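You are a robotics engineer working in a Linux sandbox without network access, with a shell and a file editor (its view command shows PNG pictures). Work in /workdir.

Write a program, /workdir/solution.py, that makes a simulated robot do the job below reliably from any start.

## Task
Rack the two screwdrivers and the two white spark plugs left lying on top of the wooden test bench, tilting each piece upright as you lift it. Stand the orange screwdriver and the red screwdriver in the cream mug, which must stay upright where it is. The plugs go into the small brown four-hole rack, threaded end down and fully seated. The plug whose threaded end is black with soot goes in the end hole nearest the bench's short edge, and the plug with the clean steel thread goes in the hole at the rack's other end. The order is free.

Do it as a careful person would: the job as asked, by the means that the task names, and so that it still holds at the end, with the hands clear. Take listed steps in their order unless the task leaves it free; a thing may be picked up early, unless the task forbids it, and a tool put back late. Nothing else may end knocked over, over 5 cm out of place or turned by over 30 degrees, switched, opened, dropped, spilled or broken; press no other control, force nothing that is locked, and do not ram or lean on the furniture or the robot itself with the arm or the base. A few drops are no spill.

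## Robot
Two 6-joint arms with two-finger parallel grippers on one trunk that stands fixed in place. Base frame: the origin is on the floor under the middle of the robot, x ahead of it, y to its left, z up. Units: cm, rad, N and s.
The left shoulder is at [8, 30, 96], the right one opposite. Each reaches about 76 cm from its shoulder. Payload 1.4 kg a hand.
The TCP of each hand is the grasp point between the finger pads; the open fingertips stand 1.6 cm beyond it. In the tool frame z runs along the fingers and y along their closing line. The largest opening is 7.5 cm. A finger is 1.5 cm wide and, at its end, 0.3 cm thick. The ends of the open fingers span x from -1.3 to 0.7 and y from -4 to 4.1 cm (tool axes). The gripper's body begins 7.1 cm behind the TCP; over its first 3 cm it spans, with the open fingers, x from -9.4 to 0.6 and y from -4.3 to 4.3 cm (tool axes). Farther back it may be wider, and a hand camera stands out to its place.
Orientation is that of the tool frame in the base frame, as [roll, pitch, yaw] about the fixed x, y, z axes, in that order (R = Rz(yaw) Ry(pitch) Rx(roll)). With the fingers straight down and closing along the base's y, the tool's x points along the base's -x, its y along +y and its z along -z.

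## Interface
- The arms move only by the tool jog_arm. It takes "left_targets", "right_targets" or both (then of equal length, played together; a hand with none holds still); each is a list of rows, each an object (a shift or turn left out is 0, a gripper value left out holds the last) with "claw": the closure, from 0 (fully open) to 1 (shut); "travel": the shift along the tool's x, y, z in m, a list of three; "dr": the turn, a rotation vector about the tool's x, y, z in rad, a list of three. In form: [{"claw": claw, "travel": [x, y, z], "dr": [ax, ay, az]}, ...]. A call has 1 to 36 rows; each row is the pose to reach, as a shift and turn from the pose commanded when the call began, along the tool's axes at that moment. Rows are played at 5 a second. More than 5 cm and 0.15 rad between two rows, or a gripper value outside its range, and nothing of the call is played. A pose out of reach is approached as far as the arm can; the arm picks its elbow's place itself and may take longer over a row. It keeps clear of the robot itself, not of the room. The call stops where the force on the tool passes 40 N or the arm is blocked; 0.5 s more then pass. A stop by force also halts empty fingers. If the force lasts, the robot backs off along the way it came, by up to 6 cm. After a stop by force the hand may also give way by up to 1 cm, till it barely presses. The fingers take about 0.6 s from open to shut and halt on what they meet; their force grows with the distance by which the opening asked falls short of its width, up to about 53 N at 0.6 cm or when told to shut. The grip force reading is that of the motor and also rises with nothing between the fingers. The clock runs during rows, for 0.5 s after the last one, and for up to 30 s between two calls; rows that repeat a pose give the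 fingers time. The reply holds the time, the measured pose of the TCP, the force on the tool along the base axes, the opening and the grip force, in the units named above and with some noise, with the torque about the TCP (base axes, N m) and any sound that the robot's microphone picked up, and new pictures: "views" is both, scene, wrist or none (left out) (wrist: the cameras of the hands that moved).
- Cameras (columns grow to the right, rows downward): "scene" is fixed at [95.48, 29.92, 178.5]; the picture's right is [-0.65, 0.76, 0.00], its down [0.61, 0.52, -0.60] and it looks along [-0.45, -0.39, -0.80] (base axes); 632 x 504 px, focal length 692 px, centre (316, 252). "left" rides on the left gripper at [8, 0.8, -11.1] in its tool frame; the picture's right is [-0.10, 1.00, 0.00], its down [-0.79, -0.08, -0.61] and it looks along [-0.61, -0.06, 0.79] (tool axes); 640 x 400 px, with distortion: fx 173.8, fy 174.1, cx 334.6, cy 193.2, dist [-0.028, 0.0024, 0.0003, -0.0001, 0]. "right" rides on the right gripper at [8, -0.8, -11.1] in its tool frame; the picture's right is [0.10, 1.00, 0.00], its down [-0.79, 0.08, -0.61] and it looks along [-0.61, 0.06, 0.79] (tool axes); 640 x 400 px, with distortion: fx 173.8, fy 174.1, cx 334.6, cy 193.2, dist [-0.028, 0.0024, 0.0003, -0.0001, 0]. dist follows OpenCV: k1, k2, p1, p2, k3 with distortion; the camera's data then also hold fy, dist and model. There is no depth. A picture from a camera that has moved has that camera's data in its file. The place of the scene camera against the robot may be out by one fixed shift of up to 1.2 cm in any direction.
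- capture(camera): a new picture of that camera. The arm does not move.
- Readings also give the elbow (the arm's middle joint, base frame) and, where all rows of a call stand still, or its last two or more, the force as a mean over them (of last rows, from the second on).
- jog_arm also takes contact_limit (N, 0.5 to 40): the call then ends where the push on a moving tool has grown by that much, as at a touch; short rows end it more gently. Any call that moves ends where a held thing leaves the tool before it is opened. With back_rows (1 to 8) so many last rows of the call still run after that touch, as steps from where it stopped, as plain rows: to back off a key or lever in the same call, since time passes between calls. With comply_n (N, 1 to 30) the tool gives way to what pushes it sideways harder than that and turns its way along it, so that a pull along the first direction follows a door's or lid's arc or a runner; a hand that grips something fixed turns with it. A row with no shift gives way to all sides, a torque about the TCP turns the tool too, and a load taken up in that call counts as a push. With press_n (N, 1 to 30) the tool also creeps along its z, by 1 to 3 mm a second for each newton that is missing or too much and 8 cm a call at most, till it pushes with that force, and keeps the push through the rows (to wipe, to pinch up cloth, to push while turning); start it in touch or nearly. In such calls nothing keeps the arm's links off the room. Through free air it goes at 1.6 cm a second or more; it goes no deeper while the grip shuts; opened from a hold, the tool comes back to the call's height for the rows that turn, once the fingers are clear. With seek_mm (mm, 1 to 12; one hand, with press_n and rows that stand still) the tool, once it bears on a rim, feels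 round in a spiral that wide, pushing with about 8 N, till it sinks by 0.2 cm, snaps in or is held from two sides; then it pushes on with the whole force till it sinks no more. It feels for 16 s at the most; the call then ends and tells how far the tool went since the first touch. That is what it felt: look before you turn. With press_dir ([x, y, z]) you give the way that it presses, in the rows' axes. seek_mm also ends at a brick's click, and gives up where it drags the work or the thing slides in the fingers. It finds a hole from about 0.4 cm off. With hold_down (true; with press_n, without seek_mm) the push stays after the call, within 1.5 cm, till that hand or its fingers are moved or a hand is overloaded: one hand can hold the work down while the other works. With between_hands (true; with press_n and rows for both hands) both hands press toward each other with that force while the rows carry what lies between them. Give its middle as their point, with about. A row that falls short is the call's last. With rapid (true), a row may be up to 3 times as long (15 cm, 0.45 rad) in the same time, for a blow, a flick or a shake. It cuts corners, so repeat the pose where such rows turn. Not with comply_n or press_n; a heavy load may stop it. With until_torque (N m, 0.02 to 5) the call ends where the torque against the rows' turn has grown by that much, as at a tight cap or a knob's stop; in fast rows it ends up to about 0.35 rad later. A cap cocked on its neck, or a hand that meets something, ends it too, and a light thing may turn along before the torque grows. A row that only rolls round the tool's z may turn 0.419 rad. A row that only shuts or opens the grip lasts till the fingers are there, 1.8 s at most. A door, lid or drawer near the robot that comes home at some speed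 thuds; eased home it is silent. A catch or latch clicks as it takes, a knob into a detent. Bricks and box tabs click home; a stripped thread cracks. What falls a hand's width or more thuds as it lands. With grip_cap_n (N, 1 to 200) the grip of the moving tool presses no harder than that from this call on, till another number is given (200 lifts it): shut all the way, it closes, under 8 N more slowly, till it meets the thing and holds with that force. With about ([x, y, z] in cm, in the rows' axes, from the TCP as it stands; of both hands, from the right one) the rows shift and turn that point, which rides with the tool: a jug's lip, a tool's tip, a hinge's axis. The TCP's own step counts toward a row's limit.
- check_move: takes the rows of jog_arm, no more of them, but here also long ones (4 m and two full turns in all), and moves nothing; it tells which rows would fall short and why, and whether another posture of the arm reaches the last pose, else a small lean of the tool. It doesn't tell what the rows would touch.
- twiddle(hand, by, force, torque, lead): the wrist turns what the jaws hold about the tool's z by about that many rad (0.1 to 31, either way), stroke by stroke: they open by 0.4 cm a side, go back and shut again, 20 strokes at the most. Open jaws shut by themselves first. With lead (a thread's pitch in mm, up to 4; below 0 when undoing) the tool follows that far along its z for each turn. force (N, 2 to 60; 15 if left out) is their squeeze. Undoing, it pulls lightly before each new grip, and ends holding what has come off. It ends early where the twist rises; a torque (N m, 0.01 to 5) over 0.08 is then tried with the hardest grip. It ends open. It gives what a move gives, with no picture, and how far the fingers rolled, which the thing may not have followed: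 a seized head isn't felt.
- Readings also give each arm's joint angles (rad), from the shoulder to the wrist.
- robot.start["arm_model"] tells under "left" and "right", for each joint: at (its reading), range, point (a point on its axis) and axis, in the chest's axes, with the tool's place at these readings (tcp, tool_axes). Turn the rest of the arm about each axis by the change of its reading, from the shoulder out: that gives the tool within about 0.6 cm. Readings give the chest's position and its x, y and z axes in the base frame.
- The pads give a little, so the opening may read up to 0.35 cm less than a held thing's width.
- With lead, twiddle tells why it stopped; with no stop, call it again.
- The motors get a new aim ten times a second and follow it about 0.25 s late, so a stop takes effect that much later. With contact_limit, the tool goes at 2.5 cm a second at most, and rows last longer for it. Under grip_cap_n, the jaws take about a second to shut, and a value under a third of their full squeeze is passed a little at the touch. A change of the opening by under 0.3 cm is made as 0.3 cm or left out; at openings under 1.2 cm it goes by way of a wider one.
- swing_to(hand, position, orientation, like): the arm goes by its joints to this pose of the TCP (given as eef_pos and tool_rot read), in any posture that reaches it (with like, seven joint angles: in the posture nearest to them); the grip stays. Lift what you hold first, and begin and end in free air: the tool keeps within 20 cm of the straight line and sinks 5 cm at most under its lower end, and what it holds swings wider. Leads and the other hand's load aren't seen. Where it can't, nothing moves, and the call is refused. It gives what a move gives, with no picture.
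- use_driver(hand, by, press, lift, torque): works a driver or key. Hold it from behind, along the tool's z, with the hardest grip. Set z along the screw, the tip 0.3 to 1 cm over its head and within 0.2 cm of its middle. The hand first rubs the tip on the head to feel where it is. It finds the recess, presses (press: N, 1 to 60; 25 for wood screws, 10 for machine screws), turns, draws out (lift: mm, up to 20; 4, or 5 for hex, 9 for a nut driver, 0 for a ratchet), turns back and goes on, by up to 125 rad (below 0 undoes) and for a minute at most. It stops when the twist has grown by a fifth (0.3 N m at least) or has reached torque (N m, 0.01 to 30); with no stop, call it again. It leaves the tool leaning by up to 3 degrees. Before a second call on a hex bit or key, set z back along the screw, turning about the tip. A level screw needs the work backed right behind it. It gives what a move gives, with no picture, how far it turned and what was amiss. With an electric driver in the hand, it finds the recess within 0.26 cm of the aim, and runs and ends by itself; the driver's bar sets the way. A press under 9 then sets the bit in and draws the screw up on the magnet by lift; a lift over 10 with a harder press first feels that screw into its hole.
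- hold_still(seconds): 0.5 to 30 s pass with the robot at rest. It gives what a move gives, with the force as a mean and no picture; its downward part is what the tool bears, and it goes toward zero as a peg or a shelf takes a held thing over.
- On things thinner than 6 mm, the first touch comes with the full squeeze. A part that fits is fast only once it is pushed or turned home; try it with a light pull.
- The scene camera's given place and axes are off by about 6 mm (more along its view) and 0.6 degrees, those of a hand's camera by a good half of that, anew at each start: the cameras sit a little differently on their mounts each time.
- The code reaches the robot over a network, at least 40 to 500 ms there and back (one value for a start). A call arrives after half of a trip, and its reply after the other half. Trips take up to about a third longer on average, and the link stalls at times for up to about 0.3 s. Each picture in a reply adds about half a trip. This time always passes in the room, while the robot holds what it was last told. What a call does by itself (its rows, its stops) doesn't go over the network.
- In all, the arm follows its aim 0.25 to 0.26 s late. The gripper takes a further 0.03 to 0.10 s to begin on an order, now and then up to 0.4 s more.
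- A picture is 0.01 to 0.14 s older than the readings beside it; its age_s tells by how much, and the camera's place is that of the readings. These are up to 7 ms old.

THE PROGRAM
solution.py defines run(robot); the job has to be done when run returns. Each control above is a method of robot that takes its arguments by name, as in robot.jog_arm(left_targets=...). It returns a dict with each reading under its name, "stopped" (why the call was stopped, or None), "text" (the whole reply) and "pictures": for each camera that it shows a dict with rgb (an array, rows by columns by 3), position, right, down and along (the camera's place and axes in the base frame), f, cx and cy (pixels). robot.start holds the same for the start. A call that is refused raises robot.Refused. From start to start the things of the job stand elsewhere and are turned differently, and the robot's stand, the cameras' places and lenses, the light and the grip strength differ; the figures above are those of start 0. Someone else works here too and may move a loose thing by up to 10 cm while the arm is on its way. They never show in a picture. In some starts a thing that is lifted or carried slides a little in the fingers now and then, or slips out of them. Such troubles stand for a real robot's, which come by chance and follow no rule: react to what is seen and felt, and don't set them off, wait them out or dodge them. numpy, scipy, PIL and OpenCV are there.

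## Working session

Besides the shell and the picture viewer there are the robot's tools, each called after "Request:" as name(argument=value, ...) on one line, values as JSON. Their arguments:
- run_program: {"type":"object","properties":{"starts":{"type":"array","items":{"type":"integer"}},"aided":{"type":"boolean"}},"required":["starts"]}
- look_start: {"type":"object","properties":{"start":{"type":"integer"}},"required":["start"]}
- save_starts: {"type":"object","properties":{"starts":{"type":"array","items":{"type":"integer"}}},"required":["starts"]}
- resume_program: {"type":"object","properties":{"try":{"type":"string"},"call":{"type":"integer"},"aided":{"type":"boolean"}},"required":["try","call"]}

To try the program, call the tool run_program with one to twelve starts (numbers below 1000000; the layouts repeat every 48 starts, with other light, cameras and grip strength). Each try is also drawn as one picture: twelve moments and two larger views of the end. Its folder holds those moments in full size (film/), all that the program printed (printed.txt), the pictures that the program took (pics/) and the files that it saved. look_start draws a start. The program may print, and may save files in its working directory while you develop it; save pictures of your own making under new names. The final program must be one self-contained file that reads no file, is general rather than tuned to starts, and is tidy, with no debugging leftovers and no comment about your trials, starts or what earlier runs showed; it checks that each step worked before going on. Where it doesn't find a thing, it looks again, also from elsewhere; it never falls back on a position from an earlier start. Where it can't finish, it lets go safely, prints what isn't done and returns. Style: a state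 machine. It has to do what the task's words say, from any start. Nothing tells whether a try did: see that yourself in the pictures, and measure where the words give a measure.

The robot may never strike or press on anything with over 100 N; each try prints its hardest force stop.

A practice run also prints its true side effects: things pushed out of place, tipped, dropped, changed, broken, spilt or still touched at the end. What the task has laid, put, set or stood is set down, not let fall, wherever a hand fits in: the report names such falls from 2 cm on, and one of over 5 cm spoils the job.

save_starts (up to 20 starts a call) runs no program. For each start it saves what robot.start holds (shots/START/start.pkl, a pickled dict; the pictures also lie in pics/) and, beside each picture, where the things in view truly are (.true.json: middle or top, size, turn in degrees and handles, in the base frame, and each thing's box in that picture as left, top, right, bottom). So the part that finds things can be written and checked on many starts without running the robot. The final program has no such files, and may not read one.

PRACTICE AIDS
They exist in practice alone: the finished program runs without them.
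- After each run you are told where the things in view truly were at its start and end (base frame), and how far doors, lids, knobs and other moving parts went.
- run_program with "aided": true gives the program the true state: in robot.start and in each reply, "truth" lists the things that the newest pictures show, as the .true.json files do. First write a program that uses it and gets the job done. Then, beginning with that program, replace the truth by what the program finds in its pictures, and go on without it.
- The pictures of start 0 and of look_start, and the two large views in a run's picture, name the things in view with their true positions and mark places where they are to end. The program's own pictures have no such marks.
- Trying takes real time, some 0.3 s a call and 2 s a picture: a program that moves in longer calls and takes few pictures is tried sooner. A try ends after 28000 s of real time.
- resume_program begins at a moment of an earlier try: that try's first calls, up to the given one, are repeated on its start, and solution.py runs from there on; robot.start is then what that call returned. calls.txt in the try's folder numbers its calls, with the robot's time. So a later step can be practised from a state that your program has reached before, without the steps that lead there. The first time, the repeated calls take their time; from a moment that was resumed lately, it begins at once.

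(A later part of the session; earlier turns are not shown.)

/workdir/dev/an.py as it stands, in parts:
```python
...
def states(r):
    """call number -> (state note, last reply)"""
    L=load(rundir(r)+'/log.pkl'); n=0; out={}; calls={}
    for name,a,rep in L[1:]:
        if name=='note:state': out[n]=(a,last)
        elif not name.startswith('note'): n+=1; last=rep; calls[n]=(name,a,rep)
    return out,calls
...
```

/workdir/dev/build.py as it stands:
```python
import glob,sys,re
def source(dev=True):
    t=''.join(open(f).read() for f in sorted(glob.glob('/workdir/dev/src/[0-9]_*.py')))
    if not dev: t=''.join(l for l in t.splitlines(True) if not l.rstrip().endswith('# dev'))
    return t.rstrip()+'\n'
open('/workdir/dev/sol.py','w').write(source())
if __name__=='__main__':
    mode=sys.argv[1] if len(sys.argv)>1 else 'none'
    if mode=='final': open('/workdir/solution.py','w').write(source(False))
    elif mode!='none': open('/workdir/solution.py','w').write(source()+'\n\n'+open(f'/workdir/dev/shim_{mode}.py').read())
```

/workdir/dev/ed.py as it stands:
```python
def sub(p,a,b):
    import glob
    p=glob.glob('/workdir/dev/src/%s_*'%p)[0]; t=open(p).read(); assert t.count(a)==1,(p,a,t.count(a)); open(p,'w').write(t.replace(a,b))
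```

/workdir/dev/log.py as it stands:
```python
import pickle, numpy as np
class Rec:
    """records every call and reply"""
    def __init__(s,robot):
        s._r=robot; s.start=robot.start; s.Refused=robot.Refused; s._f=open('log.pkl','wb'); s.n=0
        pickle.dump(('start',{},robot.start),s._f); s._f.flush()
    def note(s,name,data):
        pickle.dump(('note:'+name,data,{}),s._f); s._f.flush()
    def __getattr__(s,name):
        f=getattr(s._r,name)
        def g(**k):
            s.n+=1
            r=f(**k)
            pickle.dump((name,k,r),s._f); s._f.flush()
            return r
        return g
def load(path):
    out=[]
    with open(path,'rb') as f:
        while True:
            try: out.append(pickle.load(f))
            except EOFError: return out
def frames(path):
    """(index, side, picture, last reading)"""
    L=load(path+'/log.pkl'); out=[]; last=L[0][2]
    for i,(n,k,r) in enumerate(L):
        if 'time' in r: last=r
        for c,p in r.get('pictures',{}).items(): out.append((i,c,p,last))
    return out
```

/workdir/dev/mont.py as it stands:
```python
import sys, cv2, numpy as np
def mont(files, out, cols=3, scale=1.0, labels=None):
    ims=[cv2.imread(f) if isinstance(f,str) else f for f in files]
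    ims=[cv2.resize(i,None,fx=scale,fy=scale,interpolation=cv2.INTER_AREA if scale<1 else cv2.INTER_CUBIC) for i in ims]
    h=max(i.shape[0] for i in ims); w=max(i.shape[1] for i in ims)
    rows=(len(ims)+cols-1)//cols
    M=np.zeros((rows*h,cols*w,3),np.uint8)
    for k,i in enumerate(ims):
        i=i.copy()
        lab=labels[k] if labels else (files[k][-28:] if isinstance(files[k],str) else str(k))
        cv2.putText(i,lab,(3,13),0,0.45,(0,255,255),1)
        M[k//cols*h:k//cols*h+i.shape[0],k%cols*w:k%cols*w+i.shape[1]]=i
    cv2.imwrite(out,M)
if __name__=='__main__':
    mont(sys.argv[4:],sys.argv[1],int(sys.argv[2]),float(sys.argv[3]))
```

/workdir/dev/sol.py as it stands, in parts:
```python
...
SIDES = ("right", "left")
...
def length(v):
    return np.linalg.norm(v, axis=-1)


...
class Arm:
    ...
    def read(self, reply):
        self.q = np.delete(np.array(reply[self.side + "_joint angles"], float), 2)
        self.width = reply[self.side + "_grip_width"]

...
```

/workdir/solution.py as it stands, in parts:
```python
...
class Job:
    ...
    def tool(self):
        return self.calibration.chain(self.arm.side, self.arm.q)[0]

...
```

Request:
run_program(starts=[56,48,49,50,51,52,53,55,57,58], aided=true)

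```text
start 56: the program ran to its end; ended at 652 s after 274 calls; force stops 0; side effects: none; picture: runs/017_start56/film.png
truly, at the start (base frame, cm): spare spark plug middle [62.0, -1.0, 87.0], turned 1.0 degrees; fourth plug rack hole top [69.5, 17.0, 87.2], turned 0.0 degrees; short screwdriver middle [54.6, -6.5, 87.3], turned 88.0 degrees; mug middle [76.0, -0.5, 90.7], turned 69.0 degrees; short screwdriver middle [56.9, -17.9, 87.3], turned 91.0 degrees; fouled spark plug middle [50.0, 0.9, 87.0], turned 0.0 degrees; first plug rack hole top [54.5, 17.0, 87.2], turned 0.0 degrees; plug tester power switch middle [64.0, 35.9, 90.0], turned to -0.0 degrees (shut 0.0, open 50.0); plug tester spark button middle [72.0, 37.2, 91.2], slid to -0.0 (shut 0.0, open 0.5); hitch ball middle [77.0, 28.0, 91.4], turned 0.0 degrees
truly, at the end (base frame, cm): spare spark plug middle [69.7, 17.2, 91.3], turned -65.0 degrees; fourth plug rack hole top [69.5, 17.0, 87.2], turned 0.0 degrees; short screwdriver middle [75.1, -0.2, 94.7], turned -102.0 degrees; mug middle [76.1, -0.6, 90.7], turned 69.0 degrees; short screwdriver middle [76.1, -3.1, 94.2], turned 52.0 degrees; fouled spark plug middle [54.5, 17.2, 91.3], turned 134.0 degrees; first plug rack hole top [54.5, 17.0, 87.2], turned 0.0 degrees; plug tester blast button middle [56.0, 37.2, 91.2], slid to -0.0 (shut 0.0, open 0.5)
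truly, parts that move: plug tester power switch turns from 0 (shut) to 50 (open) degrees: -0 at the start, -0 to -0 on the way, -0 at the end; plug tester spark button slides from 0 (shut) to 5 (open) mm: -0 at the start, -0 to -0 on the way, -0 at the end; plug tester blast button slides from 0 (shut) to 5 (open) mm: -0 at the start, -0 to -0 on the way, -0 at the end; test bench spark plug drawer slides from 0 (shut) to 359 (open) mm: 0 at the start, 0 to 0 on the way, 0 at the end; test bench lamp drawer slides from 0 (shut) to 359 (open) mm: 0 at the start, 0 to 0 on the way, 0 at the end; lamp tester power switch turns from 0 (shut) to 50 (open) degrees: -0 at the start, -0 to -0 on the way, -0 at the end; lamp tester circuit dial turns from 0 (shut) to 135 (open) degrees: 0 at the start, 0 to 0 on the way, 0 at the end
carry was interrupted: stopped in row 8 (right hand): the held thing left the tool; the commanded pose is now the measured one
grip was interrupted: stopped in row 6 (left hand): the held thing left the tool; the commanded pose is now the measured one
the clean plug stopped 2.4 cm short
All four pieces are in place.

start 48: the program ran to its end; ended at 363 s after 129 calls; force stops 0; side effects: none; picture: runs/017_start48/film.png
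truly, at the start (base frame, cm): spare spark plug middle [57.0, -11.0, 87.0], turned 1.0 degrees; fourth plug rack hole top [64.5, 7.0, 87.2], turned 0.0 degrees; short screwdriver middle [49.6, -16.5, 87.3], turned 88.0 degrees; mug middle [78.5, -12.6, 90.7], turned 107.0 degrees; short screwdriver middle [52.8, -28.6, 87.3], turned 140.0 degrees; fouled spark plug middle [45.0, -9.1, 87.0], turned 0.0 degrees; first plug rack hole top [49.5, 7.0, 87.2], turned 0.0 degrees; plug tester blast button middle [51.0, 27.2, 91.2], slid to -0.0 (shut 0.0, open 0.5); plug tester power switch middle [59.0, 25.9, 90.0], turned to -0.0 degrees (shut 0.0, open 50.0); plug tester spark button middle [67.0, 27.2, 91.2], slid to -0.0 (shut 0.0, open 0.5); hitch ball middle [72.0, 18.0, 91.4], turned 0.0 degrees
truly, at the end (base frame, cm): spare spark plug middle [64.6, 7.1, 91.3], turned 104.0 degrees; fourth plug rack hole top [64.5, 7.0, 87.2], turned 0.0 degrees; short screwdriver middle [78.8, -16.0, 94.5], turned 65.0 degrees; mug middle [78.5, -12.6, 90.7], turned 107.0 degrees; short screwdriver middle [79.5, -13.2, 94.2], turned 146.0 degrees; fouled spark plug middle [49.5, 7.0, 91.3], turned 90.0 degrees; first plug rack hole top [49.5, 7.0, 87.2], turned 0.0 degrees; plug tester blast button middle [51.0, 27.2, 91.2], slid to -0.0 (shut 0.0, open 0.5); plug tester power switch middle [59.0, 25.9, 90.0], turned to -0.0 degrees (shut 0.0, open 50.0); plug tester spark button middle [67.0, 27.2, 91.2], slid to -0.0 (shut 0.0, open 0.5)
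truly, parts that move: plug tester blast button slides from 0 (shut) to 5 (open) mm: -0 at the start, -0 to -0 on the way, -0 at the end; plug tester power switch turns from 0 (shut) to 50 (open) degrees: -0 at the start, -0 to -0 on the way, -0 at the end; plug tester spark button slides from 0 (shut) to 5 (open) mm: -0 at the start, -0 to -0 on the way, -0 at the end; lamp tester power switch turns from 0 (shut) to 50 (open) degrees: -0 at the start, -0 to -0 on the way, -0 at the end; lamp tester circuit dial turns from 0 (shut) to 135 (open) degrees: 0 at the start, 0 to 0 on the way, 0 at the end
All four pieces are in place.

start 49: the program ran to its end; ended at 590 s after 244 calls; force stops 0; side effects: none; picture: runs/017_start49/film.png
truly, at the start (base frame, cm): spare spark plug middle [57.0, -1.0, 87.0], turned 1.0 degrees; fourth plug rack hole top [64.5, 17.0, 87.2], turned 0.0 degrees; short screwdriver middle [49.6, -6.5, 87.3], turned 88.0 degrees; mug middle [74.3, -9.6, 90.7], turned -136.0 degrees; short screwdriver middle [55.0, -20.2, 87.3], turned 113.0 degrees; fouled spark plug middle [45.0, 0.9, 87.0], turned 0.0 degrees; first plug rack hole top [49.5, 17.0, 87.2], turned 0.0 degrees; plug tester blast button middle [51.0, 37.2, 91.2], slid to -0.0 (shut 0.0, open 0.5); plug tester power switch middle [59.0, 35.9, 90.0], turned to -0.0 degrees (shut 0.0, open 50.0); plug tester spark button middle [67.0, 37.2, 91.2], slid to -0.0 (shut 0.0, open 0.5); hitch ball middle [72.0, 28.0, 91.4], turned 0.0 degrees; test bench spark plug drawer middle [70.0, -3.7, 73.8], slid to 0.0 (shut 0.0, open 35.9)
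truly, at the end (base frame, cm): spare spark plug middle [64.6, 17.2, 91.3], turned 114.0 degrees; fourth plug rack hole top [64.5, 17.0, 87.2], turned 0.0 degrees; short screwdriver middle [76.3, -9.4, 94.2], turned 43.0 degrees; mug middle [74.3, -9.6, 90.7], turned -136.0 degrees; short screwdriver middle [74.9, -6.6, 95.1], turned 112.0 degrees; fouled spark plug middle [49.4, 17.1, 91.3], turned 101.0 degrees; first plug rack hole top [49.5, 17.0, 87.2], turned 0.0 degrees; plug tester blast button middle [51.0, 37.2, 91.2], slid to -0.0 (shut 0.0, open 0.5); plug tester power switch middle [59.0, 35.9, 90.0], turned to -0.0 degrees (shut 0.0, open 50.0); plug tester spark button middle [67.0, 37.2, 91.2], slid to -0.0 (shut 0.0, open 0.5)
truly, parts that move: plug tester blast button slides from 0 (shut) to 5 (open) mm: -0 at the start, -0 to -0 on the way, -0 at the end; plug tester power switch turns from 0 (shut) to 50 (open) degrees: -0 at the start, -0 to -0 on the way, -0 at the end; plug tester spark button slides from 0 (shut) to 5 (open) mm: -0 at the start, -0 to -0 on the way, -0 at the end; test bench spark plug drawer slides from 0 (shut) to 359 (open) mm: 0 at the start, 0 to 0 on the way, 0 at the end; test bench lamp drawer slides from 0 (shut) to 359 (open) mm: 0 at the start, 0 to 0 on the way, 0 at the end; lamp tester power switch turns from 0 (shut) to 50 (open) degrees: -0 at the start, -0 to -0 on the way, -0 at the end; lamp tester circuit dial turns from 0 (shut) to 135 (open) degrees: 0 at the start, 0 to 0 on the way, 0 at the end
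grip was interrupted: stopped in row 6 (right hand): the held thing left the tool; the commanded pose is now the measured one
All four pieces are in place.

start 50: the program ran to its end; ended at 555 s after 212 calls; force stops 0; side effects: none; picture: runs/017_start50/film.png
truly, at the start (base frame, cm): spare spark plug middle [62.0, -1.0, 87.0], turned 1.0 degrees; fourth plug rack hole top [69.5, 17.0, 87.2], turned 0.0 degrees; short screwdriver middle [54.6, -6.5, 87.3], turned 88.0 degrees; mug middle [74.9, -16.5, 90.7], turned -82.0 degrees; short screwdriver middle [58.2, -17.8, 87.3], turned 22.0 degrees; fouled spark plug middle [50.0, 0.9, 87.0], turned 0.0 degrees; first plug rack hole top [54.5, 17.0, 87.2], turned 0.0 degrees; plug tester blast button middle [56.0, 37.2, 91.2], slid to -0.0 (shut 0.0, open 0.5); plug tester power switch middle [64.0, 35.9, 90.0], turned to -0.0 degrees (shut 0.0, open 50.0); plug tester spark button middle [72.0, 37.2, 91.2], slid to -0.0 (shut 0.0, open 0.5); hitch ball middle [77.0, 28.0, 91.4], turned 0.0 degrees
truly, at the end (base frame, cm): spare spark plug middle [69.7, 17.1, 91.3], turned 46.0 degrees; fourth plug rack hole top [69.5, 17.0, 87.2], turned 0.0 degrees; short screwdriver middle [76.2, -15.9, 95.0], turned 91.0 degrees; mug middle [74.9, -16.5, 90.7], turned -82.0 degrees; short screwdriver middle [74.0, -13.5, 94.2], turned 75.0 degrees; fouled spark plug middle [54.8, 17.1, 91.3], turned 114.0 degrees; first plug rack hole top [54.5, 17.0, 87.2], turned 0.0 degrees; plug tester blast button middle [56.0, 37.2, 91.2], slid to -0.0 (shut 0.0, open 0.5); plug tester power switch middle [64.0, 35.9, 90.0], turned to -0.0 degrees (shut 0.0, open 50.0)
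truly, parts that move: plug tester blast button slides from 0 (shut) to 5 (open) mm: -0 at the start, -0 to -0 on the way, -0 at the end; plug tester power switch turns from 0 (shut) to 50 (open) degrees: -0 at the start, -0 to -0 on the way, -0 at the end; plug tester spark button slides from 0 (shut) to 5 (open) mm: -0 at the start, -0 to -0 on the way, -0 at the end; test bench spark plug drawer slides from 0 (shut) to 359 (open) mm: 0 at the start, 0 to 0 on the way, 0 at the end; test bench lamp drawer slides from 0 (shut) to 359 (open) mm: 0 at the start, 0 to 0 on the way, 0 at the end; lamp tester power switch turns from 0 (shut) to 50 (open) degrees: -0 at the start, -0 to -0 on the way, -0 at the end; lamp tester circuit dial turns from 0 (shut) to 135 (open) degrees: 0 at the start, 0 to 0 on the way, 0 at the end
All four pieces are in place.

start 51: the program ran to its end; ended at 617 s after 248 calls; force stops 0; side effects: none; picture: runs/017_start51/film.png
truly, at the start (base frame, cm): spare spark plug middle [57.0, -1.0, 87.0], turned 1.0 degrees; fourth plug rack hole top [64.5, 17.0, 87.2], turned 0.0 degrees; short screwdriver middle [49.6, -6.5, 87.3], turned 88.0 degrees; mug middle [67.2, 6.0, 90.7], turned -70.0 degrees; short screwdriver middle [58.2, -14.3, 87.3], turned -76.0 degrees; fouled spark plug middle [45.0, 0.9, 87.0], turned 0.0 degrees; first plug rack hole top [49.5, 17.0, 87.2], turned 0.0 degrees; plug tester blast button middle [51.0, 37.2, 91.2], slid to -0.0 (shut 0.0, open 0.5); plug tester power switch middle [59.0, 35.9, 90.0], turned to -0.0 degrees (shut 0.0, open 50.0); plug tester spark button middle [67.0, 37.2, 91.2], slid to -0.0 (shut 0.0, open 0.5); hitch ball middle [72.0, 28.0, 91.4],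 turned 0.0 degrees; test bench spark plug drawer middle [70.0, -3.7, 73.8], slid to 0.0 (shut 0.0, open 35.9)
truly, at the end (base frame, cm): spare spark plug middle [64.5, 17.0, 91.3], turned 105.0 degrees; fourth plug rack hole top [64.5, 17.0, 87.2], turned 0.0 degrees; short screwdriver middle [67.9, 7.6, 94.2], turned 68.0 degrees; mug middle [67.2, 6.0, 90.7], turned -70.0 degrees; short screwdriver middle [64.8, 8.2, 94.9], turned 96.0 degrees; fouled spark plug middle [49.5, 17.2, 91.3], turned 98.0 degrees; first plug rack hole top [49.5, 17.0, 87.2], turned 0.0 degrees; plug tester blast button middle [51.0, 37.2, 91.2], slid to -0.0 (shut 0.0, open 0.5); plug tester power switch middle [59.0, 35.9, 90.0], turned to -0.0 degrees (shut 0.0, open 50.0); plug tester spark button middle [67.0, 37.2, 91.2], slid to -0.0 (shut 0.0, open 0.5)
truly, parts that move: plug tester blast button slides from 0 (shut) to 5 (open) mm: -0 at the start, -0 to -0 on the way, -0 at the end; plug tester power switch turns from 0 (shut) to 50 (open) degrees: -0 at the start, -0 to -0 on the way, -0 at the end; plug tester spark button slides from 0 (shut) to 5 (open) mm: -0 at the start, -0 to -0 on the way, -0 at the end; test bench spark plug drawer slides from 0 (shut) to 359 (open) mm: 0 at the start, 0 to 0 on the way, 0 at the end; test bench lamp drawer slides from 0 (shut) to 359 (open) mm: 0 at the start, 0 to 0 on the way, 0 at the end; lamp tester power switch turns from 0 (shut) to 50 (open) degrees: -0 at the start, -0 to -0 on the way, -0 at the end; lamp tester circuit dial turns from 0 (shut) to 135 (open) degrees: 0 at the start, 0 to 0 on the way, 0 at the end
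grip was interrupted: stopped in row 6 (right hand): the held thing left the tool; the commanded pose is now the measured one
grip was interrupted: stopped in row 6 (right hand): the held thing left the tool; the commanded pose is now the measured one
All four pieces are in place.

start 52: the program ran to its end; ended at 546 s after 206 calls; force stops 0; side effects: none; picture: runs/017_start52/film.png
truly, at the start (base frame, cm): spare spark plug middle [57.0, -6.0, 87.0], turned 1.0 degrees; fourth plug rack hole top [64.5, 12.0, 87.2], turned 0.0 degrees; short screwdriver middle [49.6, -11.5, 87.3], turned 88.0 degrees; mug middle [71.1, -4.3, 90.7], turned 132.0 degrees; short screwdriver middle [58.4, -23.9, 87.3], turned -78.0 degrees; fouled spark plug middle [45.0, -4.1, 87.0], turned 0.0 degrees; first plug rack hole top [49.5, 12.0, 87.2], turned 0.0 degrees; plug tester blast button middle [51.0, 32.2, 91.2], slid to -0.0 (shut 0.0, open 0.5); plug tester power switch middle [59.0, 30.9, 90.0], turned to -0.0 degrees (shut 0.0, open 50.0); plug tester spark button middle [67.0, 32.2, 91.2], slid to -0.0 (shut 0.0, open 0.5); test bench spark plug drawer middle [70.0, -8.7, 73.8], slid to 0.0 (shut 0.0, open 35.9); hitch ball middle [72.0, 23.0, 91.4], turned 0.0 degrees; test bench lamp drawer middle [70.0, -8.7, 63.3], slid to 0.0 (shut 0.0, open 35.9)
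truly, at the end (base frame, cm): spare spark plug middle [64.5, 12.2, 91.3], turned 113.0 degrees; fourth plug rack hole top [64.5, 12.0, 87.2], turned 0.0 degrees; short screwdriver middle [72.9, -4.5, 94.2], turned 160.0 degrees; mug middle [71.1, -4.3, 90.7], turned 132.0 degrees; short screwdriver middle [71.4, -7.2, 94.6], turned 121.0 degrees; fouled spark plug middle [49.6, 11.9, 91.3], turned 92.0 degrees; first plug rack hole top [49.5, 12.0, 87.2], turned 0.0 degrees; plug tester blast button middle [51.0, 32.2, 91.2], slid to -0.0 (shut 0.0, open 0.5); plug tester power switch middle [59.0, 30.9, 90.0], turned to -0.0 degrees (shut 0.0, open 50.0); plug tester spark button middle [67.0, 32.2, 91.2], slid to -0.0 (shut 0.0, open 0.5)
truly, parts that move: plug tester blast button slides from 0 (shut) to 5 (open) mm: -0 at the start, -0 to -0 on the way, -0 at the end; plug tester power switch turns from 0 (shut) to 50 (open) degrees: -0 at the start, -0 to -0 on the way, -0 at the end; plug tester spark button slides from 0 (shut) to 5 (open) mm: -0 at the start, -0 to -0 on the way, -0 at the end; test bench spark plug drawer slides from 0 (shut) to 359 (open) mm: 0 at the start, 0 to 0 on the way, 0 at the end; test bench lamp drawer slides from 0 (shut) to 359 (open) mm: 0 at the start, 0 to 0 on the way, 0 at the end; lamp tester power switch turns from 0 (shut) to 50 (open) degrees: -0 at the start, -0 to -0 on the way, -0 at the end; lamp tester circuit dial turns from 0 (shut) to 135 (open) degrees: 0 at the start, 0 to 0 on the way, 0 at the end
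All four pieces are in place.

start 53: the program ran to its end; ended at 519 s after 213 calls; force stops 0; side effects: none; picture: runs/017_start53/film.png
truly, at the start (base frame, cm): spare spark plug middle [57.0, -21.0, 87.0], turned 1.0 degrees; fourth plug rack hole top [64.5, -3.0, 87.2], turned 0.0 degrees; short screwdriver middle [49.6, -26.5, 87.3], turned 88.0 degrees; mug middle [82.8, -17.5, 90.7], turned 66.0 degrees; short screwdriver middle [56.6, -39.5, 87.3], turned 118.0 degrees; fouled spark plug middle [45.0, -19.1, 87.0], turned 0.0 degrees; first plug rack hole top [49.5, -3.0, 87.2], turned 0.0 degrees; plug tester blast button middle [51.0, 17.2, 91.2], slid to -0.0 (shut 0.0, open 0.5); plug tester power switch middle [59.0, 15.9, 90.0], turned to -0.0 degrees (shut 0.0, open 50.0); plug tester spark button middle [67.0, 17.2, 91.2], slid to -0.0 (shut 0.0, open 0.5)
truly, at the end (base frame, cm): spare spark plug middle [64.5, -2.9, 91.3], turned 104.0 degrees; fourth plug rack hole top [64.5, -3.0, 87.2], turned 0.0 degrees; short screwdriver middle [81.2, -20.1, 94.2], turned 88.0 degrees; mug middle [82.8, -17.5, 90.7], turned 66.0 degrees; short screwdriver middle [81.9, -17.3, 94.6], turned 77.0 degrees; fouled spark plug middle [49.8, -3.0, 91.3], turned 18.0 degrees; first plug rack hole top [49.5, -3.0, 87.2], turned 0.0 degrees; plug tester blast button middle [51.0, 17.2, 91.2], slid to -0.0 (shut 0.0, open 0.5); plug tester power switch middle [59.0, 15.9, 90.0], turned to -0.0 degrees (shut 0.0, open 50.0)
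truly, parts that move: plug tester blast button slides from 0 (shut) to 5 (open) mm: -0 at the start, -0 to -0 on the way, -0 at the end; plug tester power switch turns from 0 (shut) to 50 (open) degrees: -0 at the start, -0 to -0 on the way, -0 at the end; plug tester spark button slides from 0 (shut) to 5 (open) mm: -0 at the start, -0 to -0 on the way, -0 at the end; lamp tester power switch turns from 0 (shut) to 50 (open) degrees: -0 at the start, -0 to -0 on the way, -0 at the end; lamp tester circuit dial turns from 0 (shut) to 135 (open) degrees: 0 at the start, 0 to 0 on the way, 0 at the end; test bench spark plug drawer slides from 0 (shut) to 359 (open) mm: 0 at the start, 0 to 0 on the way, 0 at the end; test bench lamp drawer slides from 0 (shut) to 359 (open) mm: 0 at the start, 0 to 0 on the way, 0 at the end
grip was interrupted: stopped in row 6 (right hand): the held thing left the tool; the commanded pose is now the measured one
grip was interrupted: stopped in row 6 (right hand): the held thing left the tool; the commanded pose is now the measured one
All four pieces are in place.

start 55: the program ran to its end; ended at 600 s after 240 calls; force stops 0; side effects: none; picture: runs/017_start55/film.png
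truly, at the start (base frame, cm): spare spark plug middle [57.0, -1.0, 87.0], turned 1.0 degrees; fourth plug rack hole top [64.5, 17.0, 87.2], turned 0.0 degrees; short screwdriver middle [49.6, -6.5, 87.3], turned 88.0 degrees; mug middle [69.2, 1.5, 90.7], turned 168.0 degrees; short screwdriver middle [57.2, -17.7, 87.3], turned -21.0 degrees; fouled spark plug middle [45.0, 0.9, 87.0], turned 0.0 degrees; first plug rack hole top [49.5, 17.0, 87.2], turned 0.0 degrees; plug tester blast button middle [51.0, 37.2, 91.2], slid to -0.0 (shut 0.0, open 0.5); plug tester power switch middle [59.0, 35.9, 90.0], turned to -0.0 degrees (shut 0.0, open 50.0); plug tester spark button middle [67.0, 37.2, 91.2], slid to -0.0 (shut 0.0, open 0.5); hitch ball middle [72.0, 28.0, 91.4], turned 0.0 degrees; test bench spark plug drawer middle [70.0, -3.7, 73.8], slid to 0.0 (shut 0.0, open 35.9)
truly, at the end (base frame, cm): spare spark plug middle [64.6, 16.9, 91.3], turned 110.0 degrees; fourth plug rack hole top [64.5, 17.0, 87.2], turned 0.0 degrees; short screwdriver middle [72.8, 2.2, 95.1], turned 63.0 degrees; mug middle [69.3, 1.5, 90.7], turned 168.0 degrees; short screwdriver middle [70.2, 0.2, 94.2], turned 145.0 degrees; fouled spark plug middle [49.4, 17.2, 91.3], turned 135.0 degrees; first plug rack hole top [49.5, 17.0, 87.2], turned 0.0 degrees; plug tester blast button middle [51.0, 37.2, 91.2], slid to -0.0 (shut 0.0, open 0.5); plug tester power switch middle [59.0, 35.9, 90.0], turned to -0.0 degrees (shut 0.0, open 50.0); plug tester spark button middle [67.0, 37.2, 91.2], slid to -0.0 (shut 0.0, open 0.5)
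truly, parts that move: plug tester blast button slides from 0 (shut) to 5 (open) mm: -0 at the start, -0 to -0 on the way, -0 at the end; plug tester power switch turns from 0 (shut) to 50 (open) degrees: -0 at the start, -0 to -0 on the way, -0 at the end; plug tester spark button slides from 0 (shut) to 5 (open) mm: -0 at the start, -0 to -0 on the way, -0 at the end; test bench spark plug drawer slides from 0 (shut) to 359 (open) mm: 0 at the start, 0 to 0 on the way, 0 at the end; lamp tester power switch turns from 0 (shut) to 50 (open) degrees: -0 at the start, -0 to -0 on the way, -0 at the end; lamp tester circuit dial turns from 0 (shut) to 135 (open) degrees: 0 at the start, 0 to 0 on the way, 0 at the end
grip was interrupted: stopped in row 7 (left hand): the held thing left the tool; the commanded pose is now the measured one
All four pieces are in place.

start 57: the program ran to its end; ended at 630 s after 231 calls; force stops 0; side effects: none; picture: runs/017_start57/film.png
truly, at the start (base frame, cm): spare spark plug middle [57.0, -1.0, 87.0], turned 1.0 degrees; fourth plug rack hole top [64.5, 17.0, 87.2], turned 0.0 degrees; short screwdriver middle [49.6, -6.5, 87.3], turned 88.0 degrees; mug middle [74.6, -6.0, 90.7], turned 155.0 degrees; short screwdriver middle [53.5, -18.6, 87.3], turned 84.0 degrees; fouled spark plug middle [45.0, 0.9, 87.0], turned 0.0 degrees; first plug rack hole top [49.5, 17.0, 87.2], turned 0.0 degrees; plug tester blast button middle [51.0, 37.2, 91.2], slid to -0.0 (shut 0.0, open 0.5); plug tester power switch middle [59.0, 35.9, 90.0], turned to -0.0 degrees (shut 0.0, open 50.0); plug tester spark button middle [67.0, 37.2, 91.2], slid to -0.0 (shut 0.0, open 0.5); hitch ball middle [72.0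, 28.0, 91.4], turned 0.0 degrees; test bench spark plug drawer middle [70.0, -3.7, 73.8], slid to 0.0 (shut 0.0, open 35.9)
truly, at the end (base frame, cm): spare spark plug middle [64.5, 17.0, 91.3], turned 46.0 degrees; fourth plug rack hole top [64.5, 17.0, 87.2], turned 0.0 degrees; short screwdriver middle [77.1, -8.4, 94.5], turned 134.0 degrees; mug middle [74.6, -6.0, 90.7], turned 155.0 degrees; short screwdriver middle [75.0, -6.4, 94.2], turned 54.0 degrees; fouled spark plug middle [49.5, 17.2, 91.3], turned 98.0 degrees; first plug rack hole top [49.5, 17.0, 87.2], turned 0.0 degrees; plug tester blast button middle [51.0, 37.2, 91.2], slid to -0.0 (shut 0.0, open 0.5); plug tester power switch middle [59.0, 35.9, 90.0], turned to -0.0 degrees (shut 0.0, open 50.0); plug tester spark button middle [67.0, 37.2, 91.2], slid to -0.0 (shut 0.0, open 0.5)
truly, parts that move: plug tester blast button slides from 0 (shut) to 5 (open) mm: -0 at the start, -0 to -0 on the way, -0 at the end; plug tester power switch turns from 0 (shut) to 50 (open) degrees: -0 at the start, -0 to -0 on the way, -0 at the end; plug tester spark button slides from 0 (shut) to 5 (open) mm: -0 at the start, -0 to -0 on the way, -0 at the end; test bench spark plug drawer slides from 0 (shut) to 359 (open) mm: 0 at the start, 0 to 0 on the way, 0 at the end; test bench lamp drawer slides from 0 (shut) to 359 (open) mm: 0 at the start, 0 to 0 on the way, 0 at the end; lamp tester power switch turns from 0 (shut) to 50 (open) degrees: -0 at the start, -0 to -0 on the way, -0 at the end; lamp tester circuit dial turns from 0 (shut) to 135 (open) degrees: 0 at the start, 0 to 0 on the way, 0 at the end
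the clean plug has shifted in the fingers
All four pieces are in place.

start 58: the program ran to its end; ended at 498 s after 215 calls; force stops 0; side effects: none; picture: runs/017_start58/film.png
truly, at the start (base frame, cm): spare spark plug middle [57.0, -6.0, 87.0], turned 1.0 degrees; fourth plug rack hole top [64.5, 12.0, 87.2], turned 0.0 degrees; short screwdriver middle [49.6, -11.5, 87.3], turned 88.0 degrees; mug middle [70.7, -21.3, 90.7], turned 155.0 degrees; short screwdriver middle [52.5, -20.0, 87.3], turned 90.0 degrees; fouled spark plug middle [45.0, -4.1, 87.0], turned 0.0 degrees; first plug rack hole top [49.5, 12.0, 87.2], turned 0.0 degrees; plug tester blast button middle [51.0, 32.2, 91.2], slid to -0.0 (shut 0.0, open 0.5); plug tester power switch middle [59.0, 30.9, 90.0], turned to -0.0 degrees (shut 0.0, open 50.0); plug tester spark button middle [67.0, 32.2, 91.2], slid to -0.0 (shut 0.0, open 0.5); hitch ball middle [72.0, 23.0, 91.4], turned 0.0 degrees; test bench lamp drawer middle [70.0, -8.7, 63.3], slid to 0.0 (shut 0.0, open 35.9)
truly, at the end (base frame, cm): spare spark plug middle [64.8, 12.1, 91.3], turned 54.0 degrees; fourth plug rack hole top [64.5, 12.0, 87.2], turned 0.0 degrees; short screwdriver middle [71.6, -23.8, 95.1], turned 116.0 degrees; mug middle [70.7, -21.4, 90.7], turned 155.0 degrees; short screwdriver middle [73.6, -21.5, 94.2], turned 135.0 degrees; fouled spark plug middle [49.5, 12.2, 91.3], turned 98.0 degrees; first plug rack hole top [49.5, 12.0, 87.2], turned 0.0 degrees; plug tester blast button middle [51.0, 32.2, 91.2], slid to -0.0 (shut 0.0, open 0.5); plug tester power switch middle [59.0, 30.9, 90.0], turned to -0.0 degrees (shut 0.0, open 50.0); plug tester spark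 button middle [67.0, 32.2, 91.2], slid to -0.0 (shut 0.0, open 0.5)
truly, parts that move: plug tester blast button slides from 0 (shut) to 5 (open) mm: -0 at the start, -0 to -0 on the way, -0 at the end; plug tester power switch turns from 0 (shut) to 50 (open) degrees: -0 at the start, -0 to -0 on the way, -0 at the end; plug tester spark button slides from 0 (shut) to 5 (open) mm: -0 at the start, -0 to -0 on the way, -0 at the end; test bench lamp drawer slides from 0 (shut) to 359 (open) mm: 0 at the start, 0 to 0 on the way, 0 at the end; test bench spark plug drawer slides from 0 (shut) to 359 (open) mm: 0 at the start, 0 to 0 on the way, 0 at the end; lamp tester power switch turns from 0 (shut) to 50 (open) degrees: -0 at the start, -0 to -0 on the way, -0 at the end; lamp tester circuit dial turns from 0 (shut) to 135 (open) degrees: 0 at the start, 0 to 0 on the way, 0 at the end
All four pieces are in place.
```

```bash
cd /workdir/dev; grep -E "^[0-9]+ (grasp|width|setdown|short|swung|STATE (recover|search))" ../runs/017_start57/notes.txt | cut -c1-130 | tail -22; python - <<'E'
from an import *
import re
for d in sorted(glob.glob('/workdir/runs/01[67]_start*')):
    r=os.path.basename(d); S,C=states(r)
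    F=max(max(length(np.array(rep.get(s+'_force',[0,0,0.]))) for s in SIDES) for _,_,rep in C.values())
    H=[(n,rep['heard']) for n,(_,_,rep) in C.items() if 'heard' in rep]
    print(r,'maxF %.0f'%F,H)
E
```

```text
102 grasp orange screwdriver right 5.50 [ 0.98 -0.   -0.21] [-0.57  0.   13.41] 5.20
109 width 2.89
111 setdown True 5.62 [77.59 -5.26 87.3 ] [-0.1  -0.27  0.96]
119 short [0.02 0.04 0.15]
126 grasp clean plug right 13.86 [ 0.78  0.22 -0.59] [-1.11 -0.32  4.33] 3.00
134 width 2.11
136 setdown False 9.04 [47.83 -8.21 87.14] [-0.97 -0.26  0.  ]
140 swung [0.63 0.36 0.44 0.36 0.91]
140 setdown False 9.04 [47.83 -8.21 87.14] [-0.97 -0.26  0.  ]
147 short [0.13 0.09 0.14]
154 grasp clean plug left 0.09 [ 0.81  0.   -0.59] [-0.88  0.    6.05] 3.80
164 width 1.19
166 setdown True 0.00 [64.06 17.49 87.2 ] [0. 0. 1.]
174 short [-0.01 -0.15 -0.08]
181 grasp sooty plug right 9.00 [ 0.91 -0.   -0.41] [-0.77  0.    4.18] 3.80
190 width 2.21
192 setdown False 9.00 [43.   -9.5  87.14] [-0. -1.  0.]
199 short [-0.02  0.23  0.01]
206 grasp sooty plug right 0.00 [ 0.9   0.   -0.44] [-0.9   0.    5.87] 3.80
213 width 1.11
215 setdown True 0.43 [49.06 17.49 87.2 ] [0. 0. 1.]
223 short [0.06 0.04 0.12]
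016_start13 maxF 14 []
016_start32 maxF 11 []
016_start33 maxF 13 []
016_start34 maxF 14 []
016_start35 maxF 9 []
016_start54 maxF 13 []
016_start56 maxF 15 [(194, 'thud, thud')]
016_start60 maxF 11 []
017_start48 maxF 13 []
017_start49 maxF 11 []
017_start50 maxF 17 []
017_start51 maxF 11 []
017_start52 maxF 9 []
017_start53 maxF 13 []
017_start55 maxF 15 []
017_start56 maxF 13 [(88, 'thud')]
017_start57 maxF 13 []
017_start58 maxF 14 []
```

```bash
cd /workdir/dev; cat > t_moved.py <<'E'
from an import *
cnt=0
for d in sorted(glob.glob('/workdir/runs/0[01]*_start*')):
    r=os.path.basename(d)
    if int(r[:3])<7 or not os.path.exists(d+'/log.pkl'): continue
    S,C=states(r); cnt+=1
    notes=open(d+'/notes.txt').read().splitlines()
    stt={}
    for l in notes:
        w=l.split()
        if len(w)>2 and w[1]=='STATE': stt[int(w[0])]=' '.join(w[2:])
    prev=None; cur=''
    for n,(name,a,rep) in C.items():
        cur=stt.get(n-1,cur)
        T=[t for t in rep.get('truth',[]) if 'centre' in t and any(k in t['name'] for k in ('screwdriver','spark plug','mug')) and 'drawer' not in t['name']]
        if prev and cur.split()[0] in ('clear','survey','look','approach','search','choose'):
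            for t in T:
                same=[p for p in prev if p['name']==t['name']]
                if len(same)<sum(x['name']==t['name'] for x in T) or not same: continue
                p=min(same,key=lambda p:length(np.array(p['centre'])-t['centre'])); e=length(np.array(p['centre'])-t['centre'])
                if e>1.5 and p['centre'][2]<91: print(r,n,cur,'|',t['name'],p['centre'],t['centre'],'%.1f'%e,p.get('yaw'),t.get('yaw'))
        if T: prev=T
print(cnt)
E
python t_moved.py
```

```text
009_start10 159 approach sooty plug right | fouled spark plug [45.0, -4.1, 87.0] [39.0, -5.9, 87.0] 6.3 0.0 1.0
009_start6 172 approach clean plug left | spare spark plug [43.1, 9.1, 87.0] [48.4, 9.2, 87.0] 5.3 -60.0 -61.0
011_start11 177 approach sooty plug right | fouled spark plug [50.0, 0.9, 87.0] [44.2, 0.5, 87.0] 5.8 0.0 1.0
011_start11 178 approach sooty plug right | fouled spark plug [44.2, 0.5, 87.0] [42.7, 0.3, 87.0] 1.5 1.0 1.0
015_start32 431 approach sooty plug right | fouled spark plug [45.0, -19.1, 87.0] [48.5, -15.9, 87.0] 4.7 0.0 0.0
015_start32 432 approach sooty plug right | fouled spark plug [48.5, -15.9, 87.0] [50.1, -14.6, 87.0] 2.1 0.0 -1.0
015_start33 226 approach sooty plug right | fouled spark plug [45.0, 0.9, 87.0] [40.2, -2.8, 87.0] 6.1 0.0 0.0
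015_start33 227 approach sooty plug right | fouled spark plug [40.2, -2.8, 87.0] [38.6, -4.0, 87.0] 2.0 0.0 1.0
016_start13 215 approach sooty plug right | fouled spark plug [61.0, -1.4, 87.0] [58.2, -7.4, 87.0] 6.6 167.0 166.0
016_start33 221 approach sooty plug right | fouled spark plug [43.2, -16.5, 87.0] [47.5, -19.3, 87.0] 5.1 0.0 0.0
016_start34 202 approach sooty plug right | fouled spark plug [47.5, -8.5, 87.0] [45.5, -14.0, 87.0] 5.9 1.0 0.0
017_start53 158 approach sooty plug right | fouled spark plug [45.0, -19.1, 87.0] [49.2, -16.5, 87.0] 4.9 0.0 -1.0
017_start53 159 approach sooty plug right | fouled spark plug [49.2, -16.5, 87.0] [53.5, -13.8, 87.0] 5.1 -1.0 -2.0
58
```

```bash
cd /workdir/dev; python - <<'E'
from ed import sub
sub('7','count = int(np.ceil(length(tool[:3, 3] - start[:3, 3]) / 2.5))','count = 1 + int(length(tool[:3, 3] - start[:3, 3]) / 2.5)')
E
cp -r src src_v5; python build.py final; cd ..; grep -nE "# dev|note\(|snapshot|/workdir|open\(|truth|pickle" solution.py; wc solution.py; python -c "
import sys; sys.path.insert(0,'/workdir'); import solution; print(solution.run)"; grep -n "#" solution.py | grep -v -- "# ---" | cut -c1-150
```

```text
 1957 11454 97528 solution.py
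<function run at 0x7f6ec372d440>
21:NOTHING = np.zeros((0, 4))  # Solid things are lists of spheres: x, y, z and radius.
25:# Geometry
114:# Arm kinematics
185:# Cameras and their calibration
537:# Finding things in pictures
864:# The pieces, the room around them, and planning
870:    rest: float             # height of its axis when it lies on the bench
871:    middle: float           # middle of its coloured part
872:    body: np.ndarray        # spheres that cover it
873:    stand_spots: tuple      # where to grip it to stand it up
874:    stand_leans: tuple      # and how far the fingers then lean toward its tip, in degrees
875:    carry_spots: tuple      # where to grip it to lay it elsewhere
876:    openings: tuple         # finger openings to come down with, the roomier one first
877:    widths: tuple           # least and most that the opening reads with it well gripped
878:    weight: float           # in N
879:    slack: float            # a seeming slide in the fingers that is within the cameras' error
880:    seen: float             # the least quality of a fit that counts as seeing it
904:    hole: int = None        # a plug's hole in the rack
905:    pose: np.ndarray = None  # origin at the tip, z toward the other end; None while it is not found
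940:# What is fixed beside the rack, in the rack's frame: middle, half sizes, corner radius, height.
1030:    on_piece: np.ndarray    # the tool's pose in the piece's frame
1031:    inward: np.ndarray      # the way the fingers come in, in the piece's frame
1032:    lift: np.ndarray        # the move that takes the piece clear, in the piece's frame
1034:    direct: bool = False    # whether this grip is meant to take the piece all the way
1040:    pose: np.ndarray        # where the piece is let go
1041:    back: np.ndarray        # from there to where it hovers first
1244:# Moving an arm
1248:# How far the command has to lead each joint against its friction, and how far it gives per N cm.
1252:LEAST_ELBOW = 0.52  # A straighter elbow makes the force reading unreliable.
1342:# Keeping track of the bench
1547:# The state machine
1566:# Postures high above the bench from which a hand camera overlooks it.
1612:    # Helpers
1732:    # States
```

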